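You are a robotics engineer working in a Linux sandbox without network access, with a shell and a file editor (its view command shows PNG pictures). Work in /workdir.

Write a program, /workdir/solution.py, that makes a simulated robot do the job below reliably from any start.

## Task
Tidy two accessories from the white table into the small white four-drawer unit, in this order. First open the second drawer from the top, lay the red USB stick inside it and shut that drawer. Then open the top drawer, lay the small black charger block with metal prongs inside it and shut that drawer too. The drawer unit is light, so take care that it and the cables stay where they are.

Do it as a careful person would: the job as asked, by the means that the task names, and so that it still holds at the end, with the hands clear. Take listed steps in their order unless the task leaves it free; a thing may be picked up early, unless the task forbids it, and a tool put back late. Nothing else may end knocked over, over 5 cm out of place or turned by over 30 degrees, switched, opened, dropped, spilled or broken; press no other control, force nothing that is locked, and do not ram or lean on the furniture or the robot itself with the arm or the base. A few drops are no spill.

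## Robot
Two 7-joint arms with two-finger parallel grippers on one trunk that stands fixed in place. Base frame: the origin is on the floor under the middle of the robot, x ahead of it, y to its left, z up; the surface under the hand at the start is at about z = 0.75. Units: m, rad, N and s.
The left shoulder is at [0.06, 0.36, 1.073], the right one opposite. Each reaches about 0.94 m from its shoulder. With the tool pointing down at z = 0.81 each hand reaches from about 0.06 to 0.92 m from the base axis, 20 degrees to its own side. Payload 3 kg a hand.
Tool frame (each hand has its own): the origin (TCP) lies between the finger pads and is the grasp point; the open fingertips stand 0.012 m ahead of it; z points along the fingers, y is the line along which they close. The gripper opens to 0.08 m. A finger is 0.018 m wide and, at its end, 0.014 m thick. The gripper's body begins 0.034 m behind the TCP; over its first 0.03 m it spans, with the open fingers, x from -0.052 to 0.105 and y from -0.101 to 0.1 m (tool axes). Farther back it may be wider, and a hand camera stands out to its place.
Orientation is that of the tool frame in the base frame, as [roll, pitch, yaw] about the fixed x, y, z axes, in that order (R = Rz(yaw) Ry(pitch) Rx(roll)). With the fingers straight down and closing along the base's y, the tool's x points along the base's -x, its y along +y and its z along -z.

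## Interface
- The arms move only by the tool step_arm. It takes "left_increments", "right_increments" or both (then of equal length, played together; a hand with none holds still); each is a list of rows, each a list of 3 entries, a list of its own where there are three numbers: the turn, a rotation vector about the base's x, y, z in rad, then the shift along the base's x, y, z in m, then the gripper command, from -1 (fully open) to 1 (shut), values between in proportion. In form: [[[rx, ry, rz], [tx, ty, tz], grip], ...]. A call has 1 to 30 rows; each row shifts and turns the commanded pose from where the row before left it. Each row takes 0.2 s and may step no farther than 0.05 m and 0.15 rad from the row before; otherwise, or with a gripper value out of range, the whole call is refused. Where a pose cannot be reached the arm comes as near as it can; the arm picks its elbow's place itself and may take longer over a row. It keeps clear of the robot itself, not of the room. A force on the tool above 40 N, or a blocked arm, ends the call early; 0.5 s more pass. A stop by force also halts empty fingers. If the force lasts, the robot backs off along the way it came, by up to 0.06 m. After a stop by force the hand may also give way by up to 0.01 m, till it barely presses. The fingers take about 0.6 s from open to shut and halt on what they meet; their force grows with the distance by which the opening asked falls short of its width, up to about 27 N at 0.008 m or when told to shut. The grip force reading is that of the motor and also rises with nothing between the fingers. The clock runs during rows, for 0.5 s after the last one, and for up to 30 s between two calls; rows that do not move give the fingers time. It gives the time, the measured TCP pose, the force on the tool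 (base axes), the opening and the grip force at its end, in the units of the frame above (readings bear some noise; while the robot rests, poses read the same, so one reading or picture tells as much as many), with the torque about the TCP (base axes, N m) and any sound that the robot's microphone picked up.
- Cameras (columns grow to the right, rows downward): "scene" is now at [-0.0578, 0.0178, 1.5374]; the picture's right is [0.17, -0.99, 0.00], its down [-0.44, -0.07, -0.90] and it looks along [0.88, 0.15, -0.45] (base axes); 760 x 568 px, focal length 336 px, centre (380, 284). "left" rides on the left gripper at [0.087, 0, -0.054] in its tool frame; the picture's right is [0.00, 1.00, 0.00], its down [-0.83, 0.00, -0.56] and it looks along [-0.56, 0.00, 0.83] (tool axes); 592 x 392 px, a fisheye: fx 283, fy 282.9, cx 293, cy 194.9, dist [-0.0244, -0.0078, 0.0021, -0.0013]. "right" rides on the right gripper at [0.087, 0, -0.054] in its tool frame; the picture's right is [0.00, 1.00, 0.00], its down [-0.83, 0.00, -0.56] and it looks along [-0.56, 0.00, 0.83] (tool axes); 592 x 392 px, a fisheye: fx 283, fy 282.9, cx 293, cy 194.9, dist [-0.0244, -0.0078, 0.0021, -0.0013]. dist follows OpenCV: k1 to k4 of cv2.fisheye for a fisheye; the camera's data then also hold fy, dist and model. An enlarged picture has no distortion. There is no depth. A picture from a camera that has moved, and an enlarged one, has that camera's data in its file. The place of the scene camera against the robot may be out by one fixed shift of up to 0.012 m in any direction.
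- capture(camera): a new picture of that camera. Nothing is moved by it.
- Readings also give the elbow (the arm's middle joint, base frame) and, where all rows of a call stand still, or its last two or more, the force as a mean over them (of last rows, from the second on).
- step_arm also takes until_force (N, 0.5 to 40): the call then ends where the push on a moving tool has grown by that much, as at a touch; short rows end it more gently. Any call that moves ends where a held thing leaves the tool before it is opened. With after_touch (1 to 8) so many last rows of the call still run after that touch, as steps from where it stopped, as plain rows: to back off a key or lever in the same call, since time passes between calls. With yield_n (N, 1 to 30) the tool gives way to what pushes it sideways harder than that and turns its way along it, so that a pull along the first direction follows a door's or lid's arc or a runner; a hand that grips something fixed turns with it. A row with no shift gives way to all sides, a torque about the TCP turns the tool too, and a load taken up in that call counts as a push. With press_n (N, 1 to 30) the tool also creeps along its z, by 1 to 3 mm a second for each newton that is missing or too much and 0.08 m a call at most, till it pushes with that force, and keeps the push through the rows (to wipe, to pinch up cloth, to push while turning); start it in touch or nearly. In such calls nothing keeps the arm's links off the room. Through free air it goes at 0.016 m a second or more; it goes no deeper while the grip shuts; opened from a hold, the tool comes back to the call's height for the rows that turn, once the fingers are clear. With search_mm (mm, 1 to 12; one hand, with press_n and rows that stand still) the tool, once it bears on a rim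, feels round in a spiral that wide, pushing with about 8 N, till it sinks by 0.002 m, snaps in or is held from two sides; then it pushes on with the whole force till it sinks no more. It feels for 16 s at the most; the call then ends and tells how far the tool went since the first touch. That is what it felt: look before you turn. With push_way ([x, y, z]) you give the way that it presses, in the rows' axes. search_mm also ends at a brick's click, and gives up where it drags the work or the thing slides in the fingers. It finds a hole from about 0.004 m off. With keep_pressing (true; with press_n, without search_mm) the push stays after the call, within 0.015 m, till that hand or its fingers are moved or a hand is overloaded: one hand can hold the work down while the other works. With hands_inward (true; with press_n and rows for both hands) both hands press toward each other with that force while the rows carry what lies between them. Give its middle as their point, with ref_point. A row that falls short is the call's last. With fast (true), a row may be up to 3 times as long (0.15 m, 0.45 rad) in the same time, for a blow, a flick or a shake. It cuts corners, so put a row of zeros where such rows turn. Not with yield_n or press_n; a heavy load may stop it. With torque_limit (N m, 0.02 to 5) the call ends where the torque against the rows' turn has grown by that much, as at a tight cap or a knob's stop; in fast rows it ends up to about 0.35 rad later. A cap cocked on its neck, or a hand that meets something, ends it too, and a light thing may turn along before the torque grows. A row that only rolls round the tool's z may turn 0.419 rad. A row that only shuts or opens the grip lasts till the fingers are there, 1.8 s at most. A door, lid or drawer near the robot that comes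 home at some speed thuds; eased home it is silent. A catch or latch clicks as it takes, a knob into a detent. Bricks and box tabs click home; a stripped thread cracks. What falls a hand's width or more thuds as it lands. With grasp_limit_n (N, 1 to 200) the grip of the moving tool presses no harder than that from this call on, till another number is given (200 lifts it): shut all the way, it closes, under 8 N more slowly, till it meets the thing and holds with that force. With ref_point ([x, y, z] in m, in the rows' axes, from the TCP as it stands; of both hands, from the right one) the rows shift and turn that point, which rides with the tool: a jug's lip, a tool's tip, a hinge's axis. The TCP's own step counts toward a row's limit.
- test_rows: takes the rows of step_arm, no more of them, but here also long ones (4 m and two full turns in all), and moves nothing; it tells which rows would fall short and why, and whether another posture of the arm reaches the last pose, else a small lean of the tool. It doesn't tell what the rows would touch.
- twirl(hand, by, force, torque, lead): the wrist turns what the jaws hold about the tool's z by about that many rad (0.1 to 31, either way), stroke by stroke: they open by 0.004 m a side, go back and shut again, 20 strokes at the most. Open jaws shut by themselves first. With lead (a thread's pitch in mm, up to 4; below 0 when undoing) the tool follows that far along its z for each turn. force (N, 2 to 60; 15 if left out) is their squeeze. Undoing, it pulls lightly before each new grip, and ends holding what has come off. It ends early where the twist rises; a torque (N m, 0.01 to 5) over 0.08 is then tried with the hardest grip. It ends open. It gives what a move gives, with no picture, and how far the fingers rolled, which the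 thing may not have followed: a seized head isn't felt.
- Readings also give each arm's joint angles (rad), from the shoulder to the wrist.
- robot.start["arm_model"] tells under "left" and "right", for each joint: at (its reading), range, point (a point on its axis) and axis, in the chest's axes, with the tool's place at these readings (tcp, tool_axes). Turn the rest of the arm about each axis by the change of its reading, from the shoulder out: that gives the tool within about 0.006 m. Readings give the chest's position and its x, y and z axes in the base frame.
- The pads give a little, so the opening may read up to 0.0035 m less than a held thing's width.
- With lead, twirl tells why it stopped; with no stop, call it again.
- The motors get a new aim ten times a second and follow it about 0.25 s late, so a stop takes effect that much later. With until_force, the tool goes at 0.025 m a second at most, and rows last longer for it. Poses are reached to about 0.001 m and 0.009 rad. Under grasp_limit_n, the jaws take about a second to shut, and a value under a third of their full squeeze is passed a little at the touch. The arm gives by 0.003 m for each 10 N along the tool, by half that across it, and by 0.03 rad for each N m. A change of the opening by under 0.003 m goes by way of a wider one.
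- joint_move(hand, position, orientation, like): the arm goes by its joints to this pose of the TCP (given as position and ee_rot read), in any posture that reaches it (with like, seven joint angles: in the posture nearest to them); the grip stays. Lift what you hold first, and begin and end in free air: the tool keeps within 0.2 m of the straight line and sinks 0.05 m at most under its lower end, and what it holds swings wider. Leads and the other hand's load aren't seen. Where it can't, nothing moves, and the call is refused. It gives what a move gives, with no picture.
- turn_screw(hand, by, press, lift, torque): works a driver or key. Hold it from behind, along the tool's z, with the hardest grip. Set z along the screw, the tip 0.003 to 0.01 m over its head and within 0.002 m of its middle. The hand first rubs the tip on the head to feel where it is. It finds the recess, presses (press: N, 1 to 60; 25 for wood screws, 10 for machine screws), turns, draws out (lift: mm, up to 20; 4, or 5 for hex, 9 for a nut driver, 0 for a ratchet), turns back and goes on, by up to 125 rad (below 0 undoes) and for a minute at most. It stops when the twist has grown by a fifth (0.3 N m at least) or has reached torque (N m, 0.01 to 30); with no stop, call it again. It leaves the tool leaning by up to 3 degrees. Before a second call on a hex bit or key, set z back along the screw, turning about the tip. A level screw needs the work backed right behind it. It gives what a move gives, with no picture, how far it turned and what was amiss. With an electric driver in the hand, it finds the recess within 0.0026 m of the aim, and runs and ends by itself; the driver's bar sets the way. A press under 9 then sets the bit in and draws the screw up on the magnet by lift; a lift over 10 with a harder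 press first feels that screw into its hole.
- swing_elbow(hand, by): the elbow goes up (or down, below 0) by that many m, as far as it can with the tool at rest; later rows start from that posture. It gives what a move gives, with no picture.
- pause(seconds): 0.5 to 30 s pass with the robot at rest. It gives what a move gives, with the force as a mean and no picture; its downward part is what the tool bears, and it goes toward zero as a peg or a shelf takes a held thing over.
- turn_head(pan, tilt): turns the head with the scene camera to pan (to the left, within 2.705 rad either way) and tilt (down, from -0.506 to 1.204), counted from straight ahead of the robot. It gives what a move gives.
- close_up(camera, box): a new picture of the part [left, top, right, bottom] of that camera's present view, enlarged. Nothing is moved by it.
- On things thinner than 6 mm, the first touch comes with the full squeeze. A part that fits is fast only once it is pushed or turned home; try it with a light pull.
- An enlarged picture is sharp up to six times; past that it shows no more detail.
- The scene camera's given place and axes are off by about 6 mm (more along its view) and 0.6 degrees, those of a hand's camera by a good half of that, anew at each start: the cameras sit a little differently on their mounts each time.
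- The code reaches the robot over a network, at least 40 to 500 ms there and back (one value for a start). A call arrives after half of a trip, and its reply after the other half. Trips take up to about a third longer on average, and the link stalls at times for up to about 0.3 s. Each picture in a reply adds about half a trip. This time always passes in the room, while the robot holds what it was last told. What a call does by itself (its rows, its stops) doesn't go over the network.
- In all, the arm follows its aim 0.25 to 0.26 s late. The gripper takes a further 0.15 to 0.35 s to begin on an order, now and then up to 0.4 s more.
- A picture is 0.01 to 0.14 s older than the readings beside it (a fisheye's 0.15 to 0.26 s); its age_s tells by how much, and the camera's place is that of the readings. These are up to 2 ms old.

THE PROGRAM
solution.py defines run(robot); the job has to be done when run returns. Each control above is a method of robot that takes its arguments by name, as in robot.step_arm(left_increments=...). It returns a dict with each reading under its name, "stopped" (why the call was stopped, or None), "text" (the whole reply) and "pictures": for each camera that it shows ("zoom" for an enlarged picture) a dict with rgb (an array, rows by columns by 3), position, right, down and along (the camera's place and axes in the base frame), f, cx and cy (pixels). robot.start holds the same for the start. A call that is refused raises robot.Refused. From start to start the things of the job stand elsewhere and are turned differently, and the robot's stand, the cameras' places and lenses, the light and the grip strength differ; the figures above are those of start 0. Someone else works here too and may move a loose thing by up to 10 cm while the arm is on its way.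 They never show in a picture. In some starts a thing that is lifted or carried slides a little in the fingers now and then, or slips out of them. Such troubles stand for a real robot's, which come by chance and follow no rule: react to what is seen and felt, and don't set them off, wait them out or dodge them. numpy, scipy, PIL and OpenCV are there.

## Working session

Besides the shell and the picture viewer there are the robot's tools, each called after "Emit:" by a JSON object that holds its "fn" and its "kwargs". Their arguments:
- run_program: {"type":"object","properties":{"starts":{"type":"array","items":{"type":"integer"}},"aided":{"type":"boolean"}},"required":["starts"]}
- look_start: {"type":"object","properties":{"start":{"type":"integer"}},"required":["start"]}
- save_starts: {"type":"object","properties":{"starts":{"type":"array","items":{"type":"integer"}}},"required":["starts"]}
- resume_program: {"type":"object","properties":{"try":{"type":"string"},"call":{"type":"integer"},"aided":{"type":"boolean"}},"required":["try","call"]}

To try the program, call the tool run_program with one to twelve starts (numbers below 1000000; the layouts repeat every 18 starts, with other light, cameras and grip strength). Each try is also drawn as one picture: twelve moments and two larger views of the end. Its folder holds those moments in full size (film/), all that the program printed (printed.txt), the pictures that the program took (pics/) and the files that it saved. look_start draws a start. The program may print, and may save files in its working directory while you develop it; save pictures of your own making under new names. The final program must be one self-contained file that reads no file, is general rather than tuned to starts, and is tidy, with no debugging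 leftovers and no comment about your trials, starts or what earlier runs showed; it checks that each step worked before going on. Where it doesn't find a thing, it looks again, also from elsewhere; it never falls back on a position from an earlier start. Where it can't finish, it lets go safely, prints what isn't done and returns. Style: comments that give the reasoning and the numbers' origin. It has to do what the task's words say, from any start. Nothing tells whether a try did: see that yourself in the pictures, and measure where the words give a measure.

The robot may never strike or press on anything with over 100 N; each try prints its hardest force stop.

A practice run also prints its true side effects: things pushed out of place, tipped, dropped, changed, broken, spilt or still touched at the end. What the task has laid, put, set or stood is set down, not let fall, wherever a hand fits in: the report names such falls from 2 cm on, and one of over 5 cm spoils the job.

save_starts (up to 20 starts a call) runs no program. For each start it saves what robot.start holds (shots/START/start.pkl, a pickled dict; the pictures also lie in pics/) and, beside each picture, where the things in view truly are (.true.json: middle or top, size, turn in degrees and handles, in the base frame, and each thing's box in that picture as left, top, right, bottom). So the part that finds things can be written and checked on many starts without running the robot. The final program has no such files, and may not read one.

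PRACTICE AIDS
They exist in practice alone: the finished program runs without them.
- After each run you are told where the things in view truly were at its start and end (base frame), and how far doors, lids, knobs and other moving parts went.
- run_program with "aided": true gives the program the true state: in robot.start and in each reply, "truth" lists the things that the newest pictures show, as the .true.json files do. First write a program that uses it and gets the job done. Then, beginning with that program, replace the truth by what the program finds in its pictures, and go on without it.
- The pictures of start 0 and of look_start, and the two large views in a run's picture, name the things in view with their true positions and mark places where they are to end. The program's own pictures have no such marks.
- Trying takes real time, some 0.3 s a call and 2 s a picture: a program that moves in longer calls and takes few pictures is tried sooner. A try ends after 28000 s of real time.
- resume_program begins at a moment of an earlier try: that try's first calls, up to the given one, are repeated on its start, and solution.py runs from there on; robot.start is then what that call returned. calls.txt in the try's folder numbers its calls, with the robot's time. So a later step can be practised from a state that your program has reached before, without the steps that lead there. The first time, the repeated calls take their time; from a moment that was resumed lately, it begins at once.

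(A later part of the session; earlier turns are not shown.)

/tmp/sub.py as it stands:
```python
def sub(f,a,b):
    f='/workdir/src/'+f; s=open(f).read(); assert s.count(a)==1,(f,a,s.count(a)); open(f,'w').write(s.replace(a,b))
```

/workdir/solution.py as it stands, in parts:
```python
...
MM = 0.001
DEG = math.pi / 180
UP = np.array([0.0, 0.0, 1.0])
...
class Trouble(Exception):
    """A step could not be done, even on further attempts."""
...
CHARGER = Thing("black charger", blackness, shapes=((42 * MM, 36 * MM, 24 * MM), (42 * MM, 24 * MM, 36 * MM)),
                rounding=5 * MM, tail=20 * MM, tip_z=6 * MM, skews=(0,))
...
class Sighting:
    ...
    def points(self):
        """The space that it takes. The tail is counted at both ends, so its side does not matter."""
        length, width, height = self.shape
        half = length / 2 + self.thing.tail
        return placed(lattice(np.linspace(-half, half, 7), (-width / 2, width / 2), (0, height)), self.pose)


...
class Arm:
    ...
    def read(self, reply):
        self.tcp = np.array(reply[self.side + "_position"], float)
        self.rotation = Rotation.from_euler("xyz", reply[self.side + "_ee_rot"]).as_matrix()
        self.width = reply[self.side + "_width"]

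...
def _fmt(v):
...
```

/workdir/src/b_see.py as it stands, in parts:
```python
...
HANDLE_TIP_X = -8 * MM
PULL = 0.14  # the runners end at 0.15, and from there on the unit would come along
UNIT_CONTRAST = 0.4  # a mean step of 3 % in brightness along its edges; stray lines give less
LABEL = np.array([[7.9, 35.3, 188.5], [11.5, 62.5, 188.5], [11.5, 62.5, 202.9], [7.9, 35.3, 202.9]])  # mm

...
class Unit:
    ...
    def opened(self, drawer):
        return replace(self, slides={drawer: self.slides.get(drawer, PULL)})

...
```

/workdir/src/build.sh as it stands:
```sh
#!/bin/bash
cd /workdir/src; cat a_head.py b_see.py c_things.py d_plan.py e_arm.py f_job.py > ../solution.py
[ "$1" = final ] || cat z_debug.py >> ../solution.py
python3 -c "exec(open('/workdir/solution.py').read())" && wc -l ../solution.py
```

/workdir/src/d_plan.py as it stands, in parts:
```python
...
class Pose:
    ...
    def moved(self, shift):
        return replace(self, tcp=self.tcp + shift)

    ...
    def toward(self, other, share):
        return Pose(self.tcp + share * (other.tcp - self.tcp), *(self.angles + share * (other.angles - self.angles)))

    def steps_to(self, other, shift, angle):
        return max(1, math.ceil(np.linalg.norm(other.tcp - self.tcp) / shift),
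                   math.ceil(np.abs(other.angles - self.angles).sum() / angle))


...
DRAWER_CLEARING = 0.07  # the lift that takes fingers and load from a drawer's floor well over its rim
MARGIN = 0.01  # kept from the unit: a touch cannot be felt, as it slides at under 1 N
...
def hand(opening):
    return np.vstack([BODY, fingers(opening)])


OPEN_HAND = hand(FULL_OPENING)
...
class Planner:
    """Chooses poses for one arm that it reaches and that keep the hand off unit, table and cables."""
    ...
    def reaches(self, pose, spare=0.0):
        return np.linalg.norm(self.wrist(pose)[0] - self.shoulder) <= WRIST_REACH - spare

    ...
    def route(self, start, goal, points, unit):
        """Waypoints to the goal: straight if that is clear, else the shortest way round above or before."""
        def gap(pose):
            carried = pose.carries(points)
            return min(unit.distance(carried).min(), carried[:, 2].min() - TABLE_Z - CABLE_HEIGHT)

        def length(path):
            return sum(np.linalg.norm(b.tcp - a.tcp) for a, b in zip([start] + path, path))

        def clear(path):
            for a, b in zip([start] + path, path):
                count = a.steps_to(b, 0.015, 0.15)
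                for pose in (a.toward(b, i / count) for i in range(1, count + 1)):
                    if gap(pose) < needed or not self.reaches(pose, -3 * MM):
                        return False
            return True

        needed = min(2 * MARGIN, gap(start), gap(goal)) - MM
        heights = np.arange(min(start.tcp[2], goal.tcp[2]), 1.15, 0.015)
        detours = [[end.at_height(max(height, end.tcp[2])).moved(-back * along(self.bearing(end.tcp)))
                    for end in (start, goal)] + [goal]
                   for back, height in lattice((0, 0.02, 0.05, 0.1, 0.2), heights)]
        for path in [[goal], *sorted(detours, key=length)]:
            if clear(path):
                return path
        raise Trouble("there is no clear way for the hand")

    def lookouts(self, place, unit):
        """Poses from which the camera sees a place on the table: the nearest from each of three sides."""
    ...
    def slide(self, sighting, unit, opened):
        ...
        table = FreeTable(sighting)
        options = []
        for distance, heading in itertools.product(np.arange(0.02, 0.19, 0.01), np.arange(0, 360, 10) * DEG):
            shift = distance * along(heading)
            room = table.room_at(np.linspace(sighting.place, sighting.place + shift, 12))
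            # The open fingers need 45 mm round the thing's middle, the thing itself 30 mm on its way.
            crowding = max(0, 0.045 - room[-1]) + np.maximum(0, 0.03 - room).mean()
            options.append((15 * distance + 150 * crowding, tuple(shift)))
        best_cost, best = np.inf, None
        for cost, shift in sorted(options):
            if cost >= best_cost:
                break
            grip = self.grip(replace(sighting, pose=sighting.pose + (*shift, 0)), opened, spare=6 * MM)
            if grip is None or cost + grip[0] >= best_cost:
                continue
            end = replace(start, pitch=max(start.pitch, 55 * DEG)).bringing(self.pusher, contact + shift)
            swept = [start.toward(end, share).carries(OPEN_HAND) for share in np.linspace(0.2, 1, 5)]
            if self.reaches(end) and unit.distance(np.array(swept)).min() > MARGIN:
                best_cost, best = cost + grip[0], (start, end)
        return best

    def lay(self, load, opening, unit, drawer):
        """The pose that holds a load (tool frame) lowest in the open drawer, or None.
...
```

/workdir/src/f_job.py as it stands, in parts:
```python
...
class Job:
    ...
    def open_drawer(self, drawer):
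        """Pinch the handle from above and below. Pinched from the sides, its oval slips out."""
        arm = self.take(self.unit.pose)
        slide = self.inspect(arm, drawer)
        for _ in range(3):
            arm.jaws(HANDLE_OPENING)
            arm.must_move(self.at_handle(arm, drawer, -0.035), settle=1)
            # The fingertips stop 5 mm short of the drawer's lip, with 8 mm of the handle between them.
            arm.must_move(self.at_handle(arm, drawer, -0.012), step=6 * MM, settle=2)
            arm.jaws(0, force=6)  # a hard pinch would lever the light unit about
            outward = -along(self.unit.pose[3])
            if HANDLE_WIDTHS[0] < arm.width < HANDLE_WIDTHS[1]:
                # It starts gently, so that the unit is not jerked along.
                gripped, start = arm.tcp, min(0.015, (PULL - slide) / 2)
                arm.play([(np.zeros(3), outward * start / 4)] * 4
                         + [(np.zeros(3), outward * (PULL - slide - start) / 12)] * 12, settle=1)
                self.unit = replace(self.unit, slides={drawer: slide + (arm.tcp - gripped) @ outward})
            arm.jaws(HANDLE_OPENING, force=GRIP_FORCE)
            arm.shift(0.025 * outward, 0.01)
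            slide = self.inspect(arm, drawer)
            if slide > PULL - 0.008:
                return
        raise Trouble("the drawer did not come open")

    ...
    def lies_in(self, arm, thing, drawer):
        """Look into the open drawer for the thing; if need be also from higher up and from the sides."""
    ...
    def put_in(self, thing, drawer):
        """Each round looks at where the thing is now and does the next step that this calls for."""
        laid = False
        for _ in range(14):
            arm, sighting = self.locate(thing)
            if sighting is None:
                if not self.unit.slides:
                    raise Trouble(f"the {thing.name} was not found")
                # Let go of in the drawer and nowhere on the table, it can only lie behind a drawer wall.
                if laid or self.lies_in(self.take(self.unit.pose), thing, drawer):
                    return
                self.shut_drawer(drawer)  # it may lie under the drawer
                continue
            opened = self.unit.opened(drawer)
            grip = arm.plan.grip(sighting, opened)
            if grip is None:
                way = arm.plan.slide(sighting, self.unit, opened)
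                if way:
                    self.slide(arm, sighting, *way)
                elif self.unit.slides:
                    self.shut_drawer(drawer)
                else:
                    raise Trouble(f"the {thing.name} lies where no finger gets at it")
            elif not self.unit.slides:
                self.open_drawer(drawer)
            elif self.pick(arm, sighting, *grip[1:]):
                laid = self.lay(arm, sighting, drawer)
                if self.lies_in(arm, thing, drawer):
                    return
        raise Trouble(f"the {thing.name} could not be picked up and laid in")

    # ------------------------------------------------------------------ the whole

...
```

```bash
cd /workdir; for s in 28 35 43; do echo == $s; awk '/> pick/{c++} c>=1' runs/015_start$s/debug.txt | head -48 | cut -c1-200; done
```

```text
== 28
> pick (right,S[ 846.  -223.8] 52deg w18 c0.70,P[ 846 -224  763][52 85  0],0.038)
   see = S[ 846.4 -223.9] 52deg w18 c0.76
   [55] r [ 846.3 -223.6  763.2] w37.7 F[0.1, 0.2, -0.2] ['until_force'] t138.8  stopped in row 18 (right hand): the force on the tool changed by as much as was asked; the commanded pose now lies on t
   [57] r [ 846.3 -222.5  764.8] w17.3 F[0.4, 0.1, 0.5] ['grasp_limit_n'] t142.4  
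      TRUE usb [0.85, -0.22, 0.783] 51.0 0
   [58] r [ 846.7 -223.4  793.6] w17.3 F[0.3, 1.1, -1.1] [] t144.3  
   pick = True
> lay (right,S[ 846.  -223.8] 52deg w18 c0.70,1)
   lay = P[757  34 881][30 85  0]
      TRUE usb [0.85, -0.219, 0.92] 52.0 0
   [59] r [ 846.5 -223.4  929.7] w17.3 F[1.0, 0.5, -0.3] [] t147.0  
      TRUE usb [0.801, -0.077, 0.754] 42.0 0
   [60] r [771.6  -6.8 946.4] w0.7 F[-0.9, 0.8, 0.8] [] t150.2  heard: thud|stopped in row 13 (right hand): the held thing left the tool; the commanded pose is now the measured one
   lay = False
> lies_in (right,stick,1)
   share_in_drawer = 0.000
   share_in_drawer = 0.000
   share_in_drawer = 0.000
   lies_in = False
> locate (stick)
   see = S[795.2 -81.5] 42deg w18 c0.77
   see = S[795.7 -81.4] 42deg w18 c0.78
   locate = (right,S[795.7 -81.4] 42deg w18 c0.78)
> pick (right,S[795.7 -81.4] 42deg w18 c0.78,P[796 -81 763][72 75  0],0.053)
   see = S[796.2 -81.2] 42deg w18 c0.55
   [75] r [795.9 -80.7 764. ] w52.9 F[0.5, 0.5, 0.7] ['until_force'] t176.7  stopped in row 19 (right hand): the force on the tool changed by as much as was asked; the commanded pose now lies on the r
      TRUE usb [0.799, -0.072, 0.755] 72.0 0
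   [77] r [796.3 -80.7 765.1] w17.2 F[0.2, -0.8, 0.3] ['grasp_limit_n'] t181.0  
      TRUE usb [0.799, -0.072, 0.784] 72.0 0
   [78] r [796.4 -80.6 795.2] w17.2 F[-0.3, 0.9, 0.3] [] t182.8  
   pick = True
> lay (right,S[795.7 -81.4] 42deg w18 c0.78,1)
   lay = P[757  34 883][30 78  0]
      TRUE usb [0.798, -0.071, 0.936] 72.0 0
   [79] r [795.1 -79.8 947.2] w17.2 F[0.0, -0.1, 0.5] [] t185.4  
      TRUE usb [0.765, 0.038, 0.94] 30.0 2
   [80] r [757.3  33.8 951.2] w17.2 F[0.2, 0.6, 0.6] [] t187.6  
   [81] r [758.   34.2 952.2] w17.2 F[-0.8, 0.3, -0.1] [] t188.9  
      TRUE usb [0.765, 0.039, 0.921] 30.0 3
   [82] r [757.5  34.7 932.1] w17.2 F[-0.6, 0.1, 0.5] [] t190.3  
      TRUE usb [0.765, 0.039, 0.892] 30.0 3
   [83] r [757.9  34.6 902.9] w17.2 F[-0.3, 0.4, -0.3] ['until_force'] t197.0  
      TRUE usb [0.765, 0.038, 0.872] 30.0 3
   [84] r [757.7  34.1 883.4] w17.2 F[-0.1, -0.8, -0.3] ['until_force'] t201.8  
      TRUE usb [0.765, 0.038, 0.869] 30.0 0
   lay = True
> lies_in (right,stick,1)
   share_in_drawer = 0.770
== 35
> pick (right,S[ 879.5 -284.1] 69deg w18 c0.64,P[ 879 -284  763][59 75  0],0.043)
   see = None
   pick = False
> locate (stick)
   see = S[ 879.7 -284. ] 69deg w18 c0.64
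   locate = (right,S[ 879.7 -284. ] 69deg w18 c0.64)
> pick (right,S[ 879.7 -284. ] 69deg w18 c0.64,P[ 880 -284  762][69 65  0],0.038)
   see = S[ 880.5 -278.8] 71deg w18 c0.69
   [56] r [ 881.3 -278.4  765. ] w37.8 F[-0.5, 0.1, 0.2] ['until_force'] t155.3  stopped in row 16 (right hand): the force on the tool changed by as much as was asked; the commanded pose now lies on t
   [58] r [ 881.4 -278.4  767.1] w17.3 F[0.1, 0.2, 0.0] ['grasp_limit_n'] t159.0  
      TRUE usb [0.876, -0.29, 0.785] -111.0 0
   [59] r [ 880.5 -277.8  797.4] w17.3 F[-0.3, -0.3, -0.4] [] t160.9  
   pick = True
> lay (right,S[ 879.7 -284. ] 69deg w18 c0.64,1)
   lay = P[810 -22 887][ 5 70  0]
      TRUE usb [0.875, -0.29, 0.776] -111.0 43
   [60] r [ 879.7 -278.6  914.4] w17.5 F[0.3, -0.3, -0.2] [] t163.5  heard: thud
      TRUE usb [0.88, -0.278, 0.754] -111.0 0
   [61] r [ 875.8 -260.2  919.9] w0.0 F[0.3, 1.9, 1.2] [] t164.7  stopped in row 3 (right hand): the held thing left the tool; the commanded pose is now the measured one
   lay = False
> lies_in (right,stick,1)
   share_in_drawer = 0.000
   share_in_drawer = 0.000
   share_in_drawer = 0.000
   lies_in = False
> locate (stick)
   see = S[ 883.5 -272.1] 69deg w18 c0.63
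   locate = (right,S[ 883.5 -272.1] 69deg w18 c0.63)
> pick (right,S[ 883.5 -272.1] 69deg w18 c0.63,P[ 883 -272  762][59 70  0],0.043)
   see = S[ 884.4 -268.2] 69deg w18 c0.70
   [74] r [ 883.9 -267.1  764.9] w44.0 F[0.0, 0.1, 0.1] ['until_force'] t195.7  stopped in row 16 (right hand): the force on the tool changed by as much as was asked; the commanded pose now lies on th
      TRUE usb [0.876, -0.281, 0.755] -120.0 0
   [76] r [ 883.9 -267.   766.2] w17.4 F[0.3, -0.4, -0.5] ['grasp_limit_n'] t199.6  
      TRUE usb [0.877, -0.282, 0.784] -120.0 0
   [77] r [ 884.9 -268.6  796.3] w17.4 F[0.0, -0.5, 1.1] [] t201.6  
   pick = True
> lay (right,S[ 883.5 -272.1] 69deg w18 c0.63,1)
   lay = P[815 -17 886][15 72  0]
      TRUE usb [0.857, -0.284, 0.904] -120.0 0
   [78] r [ 864.5 -270.5  915.3] w17.4 F[0.0, -0.1, 0.3] [] t204.4  
      TRUE usb [0.781, -0.028, 0.945] -163.0 2
   [79] r [796.5 -23.4 956.3] w17.4 F[0.6, 0.0, 0.1] [] t207.9  
      TRUE usb [0.8, -0.021, 0.946] -164.0 3
   [80] r [815.5 -16.7 956.5] w17.4 F[-0.3, -0.4, -0.6] [] t209.5  
      TRUE usb [0.801, -0.021, 0.925] -164.0 3
   [81] r [816.  -16.5 935.8] w17.4 F[-0.5, -0.2, 0.3] [] t211.2  
      TRUE usb [0.8, -0.021, 0.893] -164.0 3
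   [82] r [815.5 -16.8 904.6] w17.3 F[0.5, -0.1, -0.1] ['until_force'] t218.0  
== 43
> pick (right,S[ 876.  -283.4] 19deg w18 c0.81,P[ 876 -283  763][19 80  0],0.038)
   see = S[ 876. -283.] 19deg w18 c0.72
   [53] r [ 876.6 -282.4  763.9] w38.4 F[0.3, -0.7, 0.2] ['until_force'] t132.1  stopped in row 17 (right hand): the force on the tool changed by as much as was asked; the commanded pose now lies on t
   [55] r [ 876.9 -282.3  765.6] w17.5 F[0.5, 0.6, -0.8] ['grasp_limit_n'] t136.3  
      TRUE usb [0.881, -0.28, 0.784] 19.0 1
   [56] r [ 876.  -281.9  794.7] w17.5 F[-0.6, -0.1, -0.2] [] t138.2  
   pick = True
> lay (right,S[ 876.  -283.4] 19deg w18 c0.81,1)
   lay = P[813 -16 883][25 80  0]
      TRUE usb [0.879, -0.282, 0.768] 19.0 1
      TRUE mini [0.999, -0.007, 0.864] -90.0 0
   [57] r [ 874.4 -283.   914.4] w12.3 F[0.2, 0.0, -0.1] [] t140.9  heard: thud
   lay = False
> lies_in (right,stick,1)
      TRUE usb [0.876, -0.283, 0.754] 19.0 0
   share_in_drawer = 0.000
   share_in_drawer = 0.000
   share_in_drawer = 0.000
   lies_in = False
> locate (stick)
   see = S[ 870.6 -284.8] 18deg w18 c0.79
   locate = (right,S[ 870.6 -284.8] 18deg w18 c0.79)
> pick (right,S[ 870.6 -284.8] 18deg w18 c0.79,P[ 871 -285  763][18 80  0],0.038)
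   see = S[ 870.6 -284.9] 18deg w18 c0.72
   [70] r [ 870.8 -284.9  763.9] w37.8 F[0.1, 0.0, -0.4] ['until_force'] t167.8  stopped in row 18 (right hand): the force on the tool changed by as much as was asked; the commanded pose now lies on t
   [72] r [ 870.8 -284.1  764.7] w17.3 F[0.1, -0.5, 0.2] ['grasp_limit_n'] t171.9  
      TRUE usb [0.876, -0.281, 0.785] 18.0 0
   [73] r [ 870.1 -283.2  795.7] w17.3 F[0.0, -0.8, -0.2] [] t173.7  
   pick = True
> lay (right,S[ 870.6 -284.8] 18deg w18 c0.79,1)
   lay = P[808 -16 883][25 80  0]
      TRUE usb [0.876, -0.282, 0.905] 18.0 1
   [74] r [ 870.9 -283.7  914.8] w17.3 F[0.4, -0.3, 0.0] [] t176.3  
      TRUE usb [0.816, -0.016, 0.945] 25.0 0
   [75] r [810.8 -18.  955.2] w17.3 F[-0.4, -0.2, -0.3] [] t180.6  
      TRUE usb [0.813, -0.013, 0.94] 25.0 0
   [76] r [807.5 -15.6 950.2] w17.3 F[-0.9, 0.1, 0.1] [] t182.6  
      TRUE usb [0.812, -0.014, 0.922] 25.0 1
   [77] r [806.4 -16.9 932.3] w17.3 F[0.1, -0.1, -0.7] [] t184.0  
      TRUE usb [0.812, -0.013, 0.894] 25.0 0
   [78] r [806.4 -15.5 904.1] w17.3 F[-0.7, -0.8, -0.5] ['until_force'] t190.7  
      TRUE usb [0.812, -0.014, 0.872] 25.0 0
   [79] r [806.5 -16.8 882.3] w17.3 F[0.4, 0.4, 0.4] ['until_force'] t195.5  
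      TRUE usb [0.811, -0.013, 0.869] 26.0 0
   lay = True
> lies_in (right,stick,1)
   share_in_drawer = 0.736
   lies_in = True
```

```bash
cd /workdir; awk '/> pick/{c++} c>=2' runs/015_start34/debug.txt | head -80 | cut -c1-200
```

```text
> pick (left,S[750.9 278.3] 91deg w36 c0.63,P[751 278 768][-89  85   0],0.056)
   see = S[749.6 278.6] 89deg w36 c0.51
   [114] l [749.3 277.7 769.2] w55.7 F[-0.1, 0.7, 0.0] ['until_force'] t275.3  
   [115] l [749.5 277.7 769.4] w35.5 F[0.2, 0.0, -0.6] ['grasp_limit_n'] t278.1  
      TRUE plug [0.747, 0.27, 0.792] -89.0 1
   [116] l [746.9 277.9 799.3] w35.5 F[-0.3, -0.2, -1.0] [] t279.9  
   pick = True
> lay (left,S[750.9 278.3] 91deg w36 c0.63,0)
   lay = P[770 140 938][-17  85   0]
      TRUE plug [0.685, 0.278, 0.762] -150.0 0
   [117] l [630.  292.8 881.8] w4.9 F[0.0, -0.9, 1.5] [] t282.9  stopped in row 10 (left hand): the held thing left the tool; the commanded pose is now the measured one
   lay = False
> lies_in (left,charger,0)
   share_in_drawer = 0.000
   share_in_drawer = 0.000
   share_in_drawer = 0.021
   lies_in = False
> locate (charger)
   see = S[694.3 282.3] 30deg w36 c0.48
   see = S[693.9 282.7] 29deg w36 c0.44
   locate = (left,S[693.9 282.7] 29deg w36 c0.44)
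> slide (left,S[693.9 282.7] 29deg w36 c0.44,P[688 330 791][ 13  60 184],P[609 316 791][ 13  60 184])
   see = S[692.4 283.5] 29deg w36 c0.43
   [134] l [686.5 330.  790.6] w80.0 F[-1.0, 0.0, 0.6] ['until_force'] t323.6  stopped in row 11 (left hand): the force on the tool changed by as much as was asked; the commanded pose now lies on the 
   [135] l [686.6 330.  790.3] w79.9 F[-0.4, -0.6, 3.2] ['press_n'] t324.5  
      TRUE plug [0.608, 0.266, 0.762] -149.0 0
   [136] l [608.7 317.1 790.3] w80.0 F[1.1, -0.1, 5.3] ['press_n'] t328.5  
> locate (charger)
   see = S[616.5 270.3] 31deg w36 c0.68
   locate = (left,S[616.5 270.3] 31deg w36 c0.68)
> pick (left,S[616.5 270.3] 31deg w36 c0.68,P[616 270 768][31 85  0],0.056)
   see = S[616.3 271.3] 31deg w36 c0.83
   [147] l [618.3 272.1 765.9] w55.8 F[0.7, -0.4, 1.3] ['until_force'] t359.3  
   [148] l [618.3 272.1 765.8] w35.6 F[1.1, -0.5, -0.2] ['grasp_limit_n'] t361.9  
      TRUE plug [0.606, 0.265, 0.792] -149.0 0
   [149] l [616.2 271.4 795.7] w35.6 F[0.3, -1.3, 0.3] [] t363.6  
   pick = True
> lay (left,S[616.5 270.3] 31deg w36 c0.68,0)
   lay = P[770 140 935][-17  85   0]
      TRUE plug [0.586, 0.268, 0.987] -149.0 0
   [150] l [596.6 274.5 990.6] w35.6 F[0.5, -0.9, 0.2] [] t366.9  
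      TRUE plug [0.742, 0.149, 1.002] 163.0 0
   [151] l [ 753.4  145.  1005.8] w35.6 F[-0.5, 0.5, 0.2] [] t369.6  
      TRUE plug [0.758, 0.143, 1.001] 163.0 0
   [152] l [ 769.4  139.4 1004.5] w35.6 F[-0.2, 0.7, -0.1] [] t370.8  
      TRUE plug [0.759, 0.145, 0.981] 163.0 0
   [153] l [770.6 141.2 985.1] w35.6 F[0.3, 0.8, -0.2] [] t372.1  
      TRUE plug [0.759, 0.145, 0.95] 163.0 0
   [154] l [769.9 141.5 953.9] w35.6 F[-1.0, -0.3, 0.0] ['until_force'] t378.7  
      TRUE plug [0.759, 0.145, 0.929] 163.0 0
   [155] l [770.9 141.7 933. ] w35.6 F[0.5, 0.6, 0.3] ['until_force'] t383.8  stopped in row 22 (left hand): the force on the tool changed by as much as was asked; the commanded pose now lies on the r
   lay = True
> lies_in (left,charger,0)
   share_in_drawer = 1.257
   lies_in = True
> shut_drawer (0)
   fit_unit (U[825.7 144.8 750.6] -0.5 {0: np.float64(137.1)},0.668)
   fit_slide = (0.133,2.362)
      TRUE top 0.1351
      TRUE plug [0.761, 0.145, 0.929] 163.0 0
      TRUE top 0.014
      TRUE plug [0.879, 0.143, 0.929] 163.0 0
      TRUE top 0.01
      TRUE plug [0.883, 0.143, 0.929] 163.0 0
      TRUE top 0.0024
      TRUE plug [0.891, 0.143, 0.929] 163.0 0
   fit_unit (U[828.2 145.2 750.1] -1.3 {},1.088)
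   fit_slide = (0.003,1.936)
      TRUE usb [0.904, 0.136, 0.869] 5.0 0
      TRUE top -0.0
      TRUE plug [0.895, 0.143, 0.929] 163.0 0
   fit_unit (U[830.1 145.5 750.2] -1.1 {},1.120)
   fit_slide = (0.001,1.979)
> shut_drawer (1)
   fit_unit (U[830.3 145.  749.8] -0.6 {},1.203)
   fit_slide = (-0.001,1.224)
calls 185 low 0.848 real 565
```

```bash
cd /workdir; for d in runs/015_* runs/014_*; do echo -n "$d: "; awk '/> lay/{f=1; printf "\n    %s ", $3} /lay = (True|False)/{f=0} f&&/^   \[[0-9]+\] [lr] /{match($0,/\[ ?[0-9.]+ +[-0-9.]+ +[0-9.]+ ?\] w/); if (!($0 ~ /until_force/)) printf "%s ", substr($0,RSTART,RLENGTH-2)}' $d/debug.txt | sed 's/\.[0-9 ]//g; s/  */ /g'; echo; done | cut -c1-170
```

```text
runs/015_start20: 
 (right,S[ [ 845 -241 928] [758 34 953] [760 34 950] [760 35 928] 
 (left,S[749[650 205 992] [ 680 86 1002] [ 769 45 1004] [769 45 984] 
runs/015_start28: 
 (right,S[ [ 846 -223 929] [771 -6 946] 
 (right,S[795 [795 -79 947] [757 33 951] [758 34 952] [757 34 932] 
 (left,S[749 [749 180 993] [ 770 49 1006] [ 770 48 1005] [769 48 987] 
runs/015_start33: 
 (right,S[ [ 904 -337 872] [810 82 958] [810 83 958] [810 83 938] 
 (left,S[800[751 237 991] [ 769 104 1006] [ 816 87 1004] [816 89 986] 
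runs/015_start34: 
 (right,S[ [ 872 -225 900] [755 130 955] [759 133 955] [758 134 934] 
 (left,S[750 [630 292 881] 
 (left,S[616 [596 274 990] [ 753 145 1005] [ 769 139 1004] [770 141 985] 
runs/015_start35: 
 (right,S[ [ 879 -278 914] [ 875 -260 919] 
 (right,S[ [ 864 -270 915] [796 -23 956] [815 -16 956] [816 -16 935] 
 (left,S[800 [751 143 991] [ 776 15 1012] [ 819 -4 1012] [818 -6 993] 
runs/015_start43: 
 (right,S[ [ 874 -283 914] 
 (right,S[ [ 870 -283 914] [810 -18 955] [807 -15 950] [806 -16 932] 
 (left,S[800 [779 134 993] [ 800 7 1014] [ 816 -2 1014] [817 -3 995] 
runs/015_start51: 
 (right,S[ [ 869 -312 869] [803 78 959] [804 78 957] [803 78 937] 
 (left,S[799 [780 233 991] [ 798 92 1008] [ 816 89 1005] [818 88 987] 
runs/015_start52: 
 (right,S[ [ 858 -363 839] [741 117 954] [758 128 955] [759 128 935] 
 (left,S[751 [651 290 992] [ 673 168 1006] [ 769 138 1007] [769 138 985] 
runs/014_start20: 
runs/014_start21: 
 (right,S[ [ 895 -358 900] [815 -16 955] [813 -16 957] [812 -16 937] 
 (left,S[800[754 144 991] [ 766 21 1013] [ 814 0 1012] [813 -1 991] 
runs/014_start23: 
 (right,S[ [ 879 -358 885] [746 23 956] [762 34 953] [762 34 934] 
 (left,S[750 [749 180 993] [ 773 35 1008] [ 772 35 1009] [772 35 989] 
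runs/014_start25: 
 (right,S[ [ 874 -284 915] [806 -20 950] [806 -16 951] [804 -17 932] 
 (left,S[799 [781 136 992] [ 801 3 1012] [ 820 -7 1013] [820 -7 992] 
runs/014_start26: 
 (right,S[ [ 876 -334 913] [812 -69 955] [812 -66 953] [810 -66 933] 
 (left,S[799 [782 86 991] [ 798 -44 1017] [ 817 -57 1015] [817 -56 996] 
runs/014_start28: 
 (right,S[ [ 847 -222 930] [ 813 -122 938] 
 (right,S[ [ 836 -194 945] [760 33 950] [756 33 951] [758 33 930] 
 (left,S[740[722 185 992] [ 749 46 1005] [ 769 38 1006] [767 39 987] 
runs/014_start31: 
 (right,S[ [ 910 -475 901] [809 -68 956] [809 -66 956] [810 -68 937] 
 (left,S[800 [801 80 991] [ 809 -52 1015] [ 811 -52 1014] [811 -53 995] 
runs/014_start33: 
runs/014_start34: 
 (right,S[ [ 873 -223 900] [753 131 957] [756 133 956] [756 133 936] 
 (left,S[751 [648 290 993] [ 665 172 1003] [ 756 145 1004] [757 143 986] 
runs/014_start35: 
 (right,S[ [ 883 -277 929] [810 -17 953] [813 -17 954] [812 -17 934] 
 (left,S[800 [800 129 991] [ 816 -9 1014] [ 817 -14 1014] [819 -12 995] 
```

```bash
cd /workdir; cp -r src /tmp/src_015; python3 - <<'E'
exec(open('/tmp/sub.py').read())
sub('d_plan.py','''        """Waypoints to the goal: straight if that is clear, else the shortest way round above or before."""''',
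'''        """Waypoints to the goal: straight if that is clear, else a short way round, above or before the unit."""''')
sub('d_plan.py','''        def clear(path):
            for a, b in zip([start] + path, path):
                count = a.steps_to(b, 0.015, 0.15)
                for pose in (a.toward(b, i / count) for i in range(1, count + 1)):
                    if gap(pose) < needed or not self.reaches(pose, -3 * MM):
                        return False
            return True

        needed = min(2 * MARGIN, gap(start), gap(goal)) - MM
''','''        def cost(path):
            least = wanted
            for a, b in zip([start] + path, path):
                count = a.steps_to(b, 0.015, 0.15)
                for pose in (a.toward(b, i / count) for i in range(1, count + 1)):
                    least = min(least, gap(pose))
                    if least < min(MARGIN, wanted) or not self.reaches(pose, -3 * MM):
                        return np.inf
            return length(path) + 5 * (wanted - least)  # twice the margin is worth 5 cm more of the way

        wanted = min(2 * MARGIN, gap(start), gap(goal)) - MM
''')
sub('d_plan.py','''        for path in [[goal], *sorted(detours, key=length)]:
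            if clear(path):
                return path
        raise Trouble("there is no clear way for the hand")
''','''        best_cost, best = np.inf, None
        for path in sorted([[goal], *detours], key=length):
            if length(path) >= best_cost:
                break
            best_cost, best = min((best_cost, best), (cost(path), path), key=lambda option: option[0])
        if best is None:
            raise Trouble("there is no clear way for the hand")
        return best
''')
sub('b_see.py','''PULL = 0.14  # the runners end at 0.15, and from there on the unit would come along
''','''PULL = 0.14  # the runners end at 0.15, and from there on the unit would come along
WIDE_OPEN = PULL - 0.008  # still leaves room for the hand before the unit's front
''')
sub('b_see.py','''slides={drawer: self.slides.get(drawer, PULL)})''','''slides={drawer: PULL})''')
sub('f_job.py','''            if slide > PULL - 0.008:
''','''            if slide > WIDE_OPEN:
''')
sub('f_job.py','''        laid = False
        for _ in range(14):''','''        laid, misses = False, 0
        for _ in range(14):''')
sub('f_job.py','''            grip = arm.plan.grip(sighting, opened)
            if grip is None:
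                way =''','''            # After three misses something must be in the fingers' way, so the thing is slid elsewhere.
            grip = arm.plan.grip(sighting, opened) if misses < 3 else None
            if grip is None:
                misses = 0
                way =''')
sub('f_job.py','''            elif not self.unit.slides:
                self.open_drawer(drawer)''','''            elif self.unit.slides.get(drawer, 0) <= WIDE_OPEN:
                self.open_drawer(drawer)''')
sub('f_job.py','''                if self.lies_in(arm, thing, drawer):
                    return
        raise''','''                if self.lies_in(arm, thing, drawer):
                    return
            else:
                misses += 1
        raise''')
E
src/build.sh
cat > dev/t_route.py <<'E'
import time
exec(open('/workdir/solution.py').read())
for hx,hy in ((0.88,-0.056),(0.88,-0.006),(0.83,0.044),(0.88,0.094),(0.83,0.144)):
  for dy in (0.131,0.134,0.137):
    u=Unit(np.array([hx-0.003,hy,0.75,0]),{0:0.137}); p=Planner(1)
    s=Sighting(CHARGER,np.array([hx-0.08,hy+dy,0.75,90*DEG]),CHARGER.shapes[0],1,None)
    g=p.grip(s,u.opened(0))
    if g is None: print(hx,hy,dy,'none'); continue
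    _,pose,op=g
    load=(s.points()-pose.tcp)@pose.rotation
    l=p.lay(load,0.048,u,0)
    t=time.time()
    r=p.route(pose.moved(UP*0.03),l.moved(UP*DRAWER_CLEARING),np.vstack([hand(0.036),load]),u)
    t=time.time()-t
    lo=p.lookouts(s.place,u)[0]
    r2=p.route(lo,pose.moved(UP*0.059),OPEN_HAND,u)
    print(hx,hy,dy,_fmt(r),round(t,2),'| down',_fmt(lo),_fmt(r2))
E
python3 dev/t_route.py
```

```text
1332 ../solution.py
0.88 -0.056 0.131 (P[800  75 993][-90  80   0],P[ 810  -46 1012][-29  72   0],P[ 810  -46 1012][-29  72   0]) 0.18 | down P[781  98 860][-51  72   0] (P[800  75 827][-90  80   0])
0.88 -0.056 0.134 (P[800  78 993][-90  85   0],P[ 815  -51 1017][-19  70   0],P[ 815  -51 1017][-19  70   0]) 0.27 | down P[781 101 860][-51  72   0] (P[800  78 827][-90  85   0])
0.88 -0.056 0.137 (P[800  81 993][-90  85   0],P[ 815  -51 1017][-19  70   0],P[ 815  -51 1017][-19  70   0]) 0.25 | down P[781 104 860][-51  72   0] (P[800  81 827][-90  85   0])
0.88 -0.006 0.131 (P[800 125 993][-90  80   0],P[ 820   -6 1010][-16  75   0],P[ 820   -6 1010][-16  75   0]) 0.18 | down P[753 177 860][-48  72   0] (P[800 125 827][-90  80   0])
0.88 -0.006 0.134 (P[800 128 993][-90  85   0],P[ 820   -6 1014][-26  75   0],P[ 820   -6 1014][-26  75   0]) 0.22 | down P[780 150 860][-47  72   0] (P[800 128 827][-90  85   0])
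0.88 -0.006 0.137 (P[800 131 993][-90  85   0],P[ 820   -6 1014][-26  75   0],P[ 820   -6 1014][-26  75   0]) 0.16 | down P[780 153 860][-47  72   0] (P[800 131 827][-90  85   0])
0.83 0.044 0.131 (P[750 175 993][-90  80   0],P[ 770   39 1007][-24  80   0],P[ 770   39 1007][-24  80   0]) 0.24 | down P[701 225 860][-45  72   0] (P[750 175 827][-90  80   0])
0.83 0.044 0.134 (P[750 178 993][-90  85   0],P[ 770   44 1007][-24  85   0],P[ 770   44 1007][-24  85   0]) 0.24 | down P[700 227 860][-45  72   0] (P[750 178 827][-90  85   0])
0.83 0.044 0.137 (P[750 181 993][-90  85   0],P[ 770   44 1007][-24  85   0],P[ 770   44 1007][-24  85   0]) 0.19 | down P[700 230 860][-45  72   0] (P[750 181 827][-90  85   0])
0.88 0.094 0.131 (P[800 225 993][-90  80   0],P[ 820   89 1007][-20  80   0],P[ 820   89 1007][-20  80   0]) 0.2 | down P[747 270 860][-40  72   0] (P[800 225 827][-90  80   0])
0.88 0.094 0.134 (P[800 228 993][-90  85   0],P[ 820   89 1007][-20  85   0],P[ 820   89 1007][-20  85   0]) 0.21 | down P[746 273 860][-40  72   0] (P[800 228 827][-90  85   0])
0.88 0.094 0.137 (P[800 231 993][-90  85   0],P[ 820   89 1007][-20  85   0],P[ 820   89 1007][-20  85   0]) 0.19 | down P[746 276 860][-40  72   0] (P[800 231 827][-90  85   0])
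0.83 0.144 0.131 (P[750 275 993][-90  80   0],P[ 770  139 1007][-17  80   0],P[ 770  139 1007][-17  80   0]) 0.24 | down P[694 317 860][-37  72   0] (P[750 275 827][-90  80   0])
0.83 0.144 0.134 (P[750 278 993][-90  85   0],P[ 770  139 1007][-17  85   0],P[ 770  139 1007][-17  85   0]) 0.27 | down P[694 320 860][-37  72   0] (P[750 278 827][-90  85   0])
0.83 0.144 0.137 (P[750 281 993][-90  85   0],P[ 770  139 1007][-17  85   0],P[ 770  139 1007][-17  85   0]) 0.29 | down P[694 323 860][-37  72   0] (P[750 281 827][-90  85   0])
```

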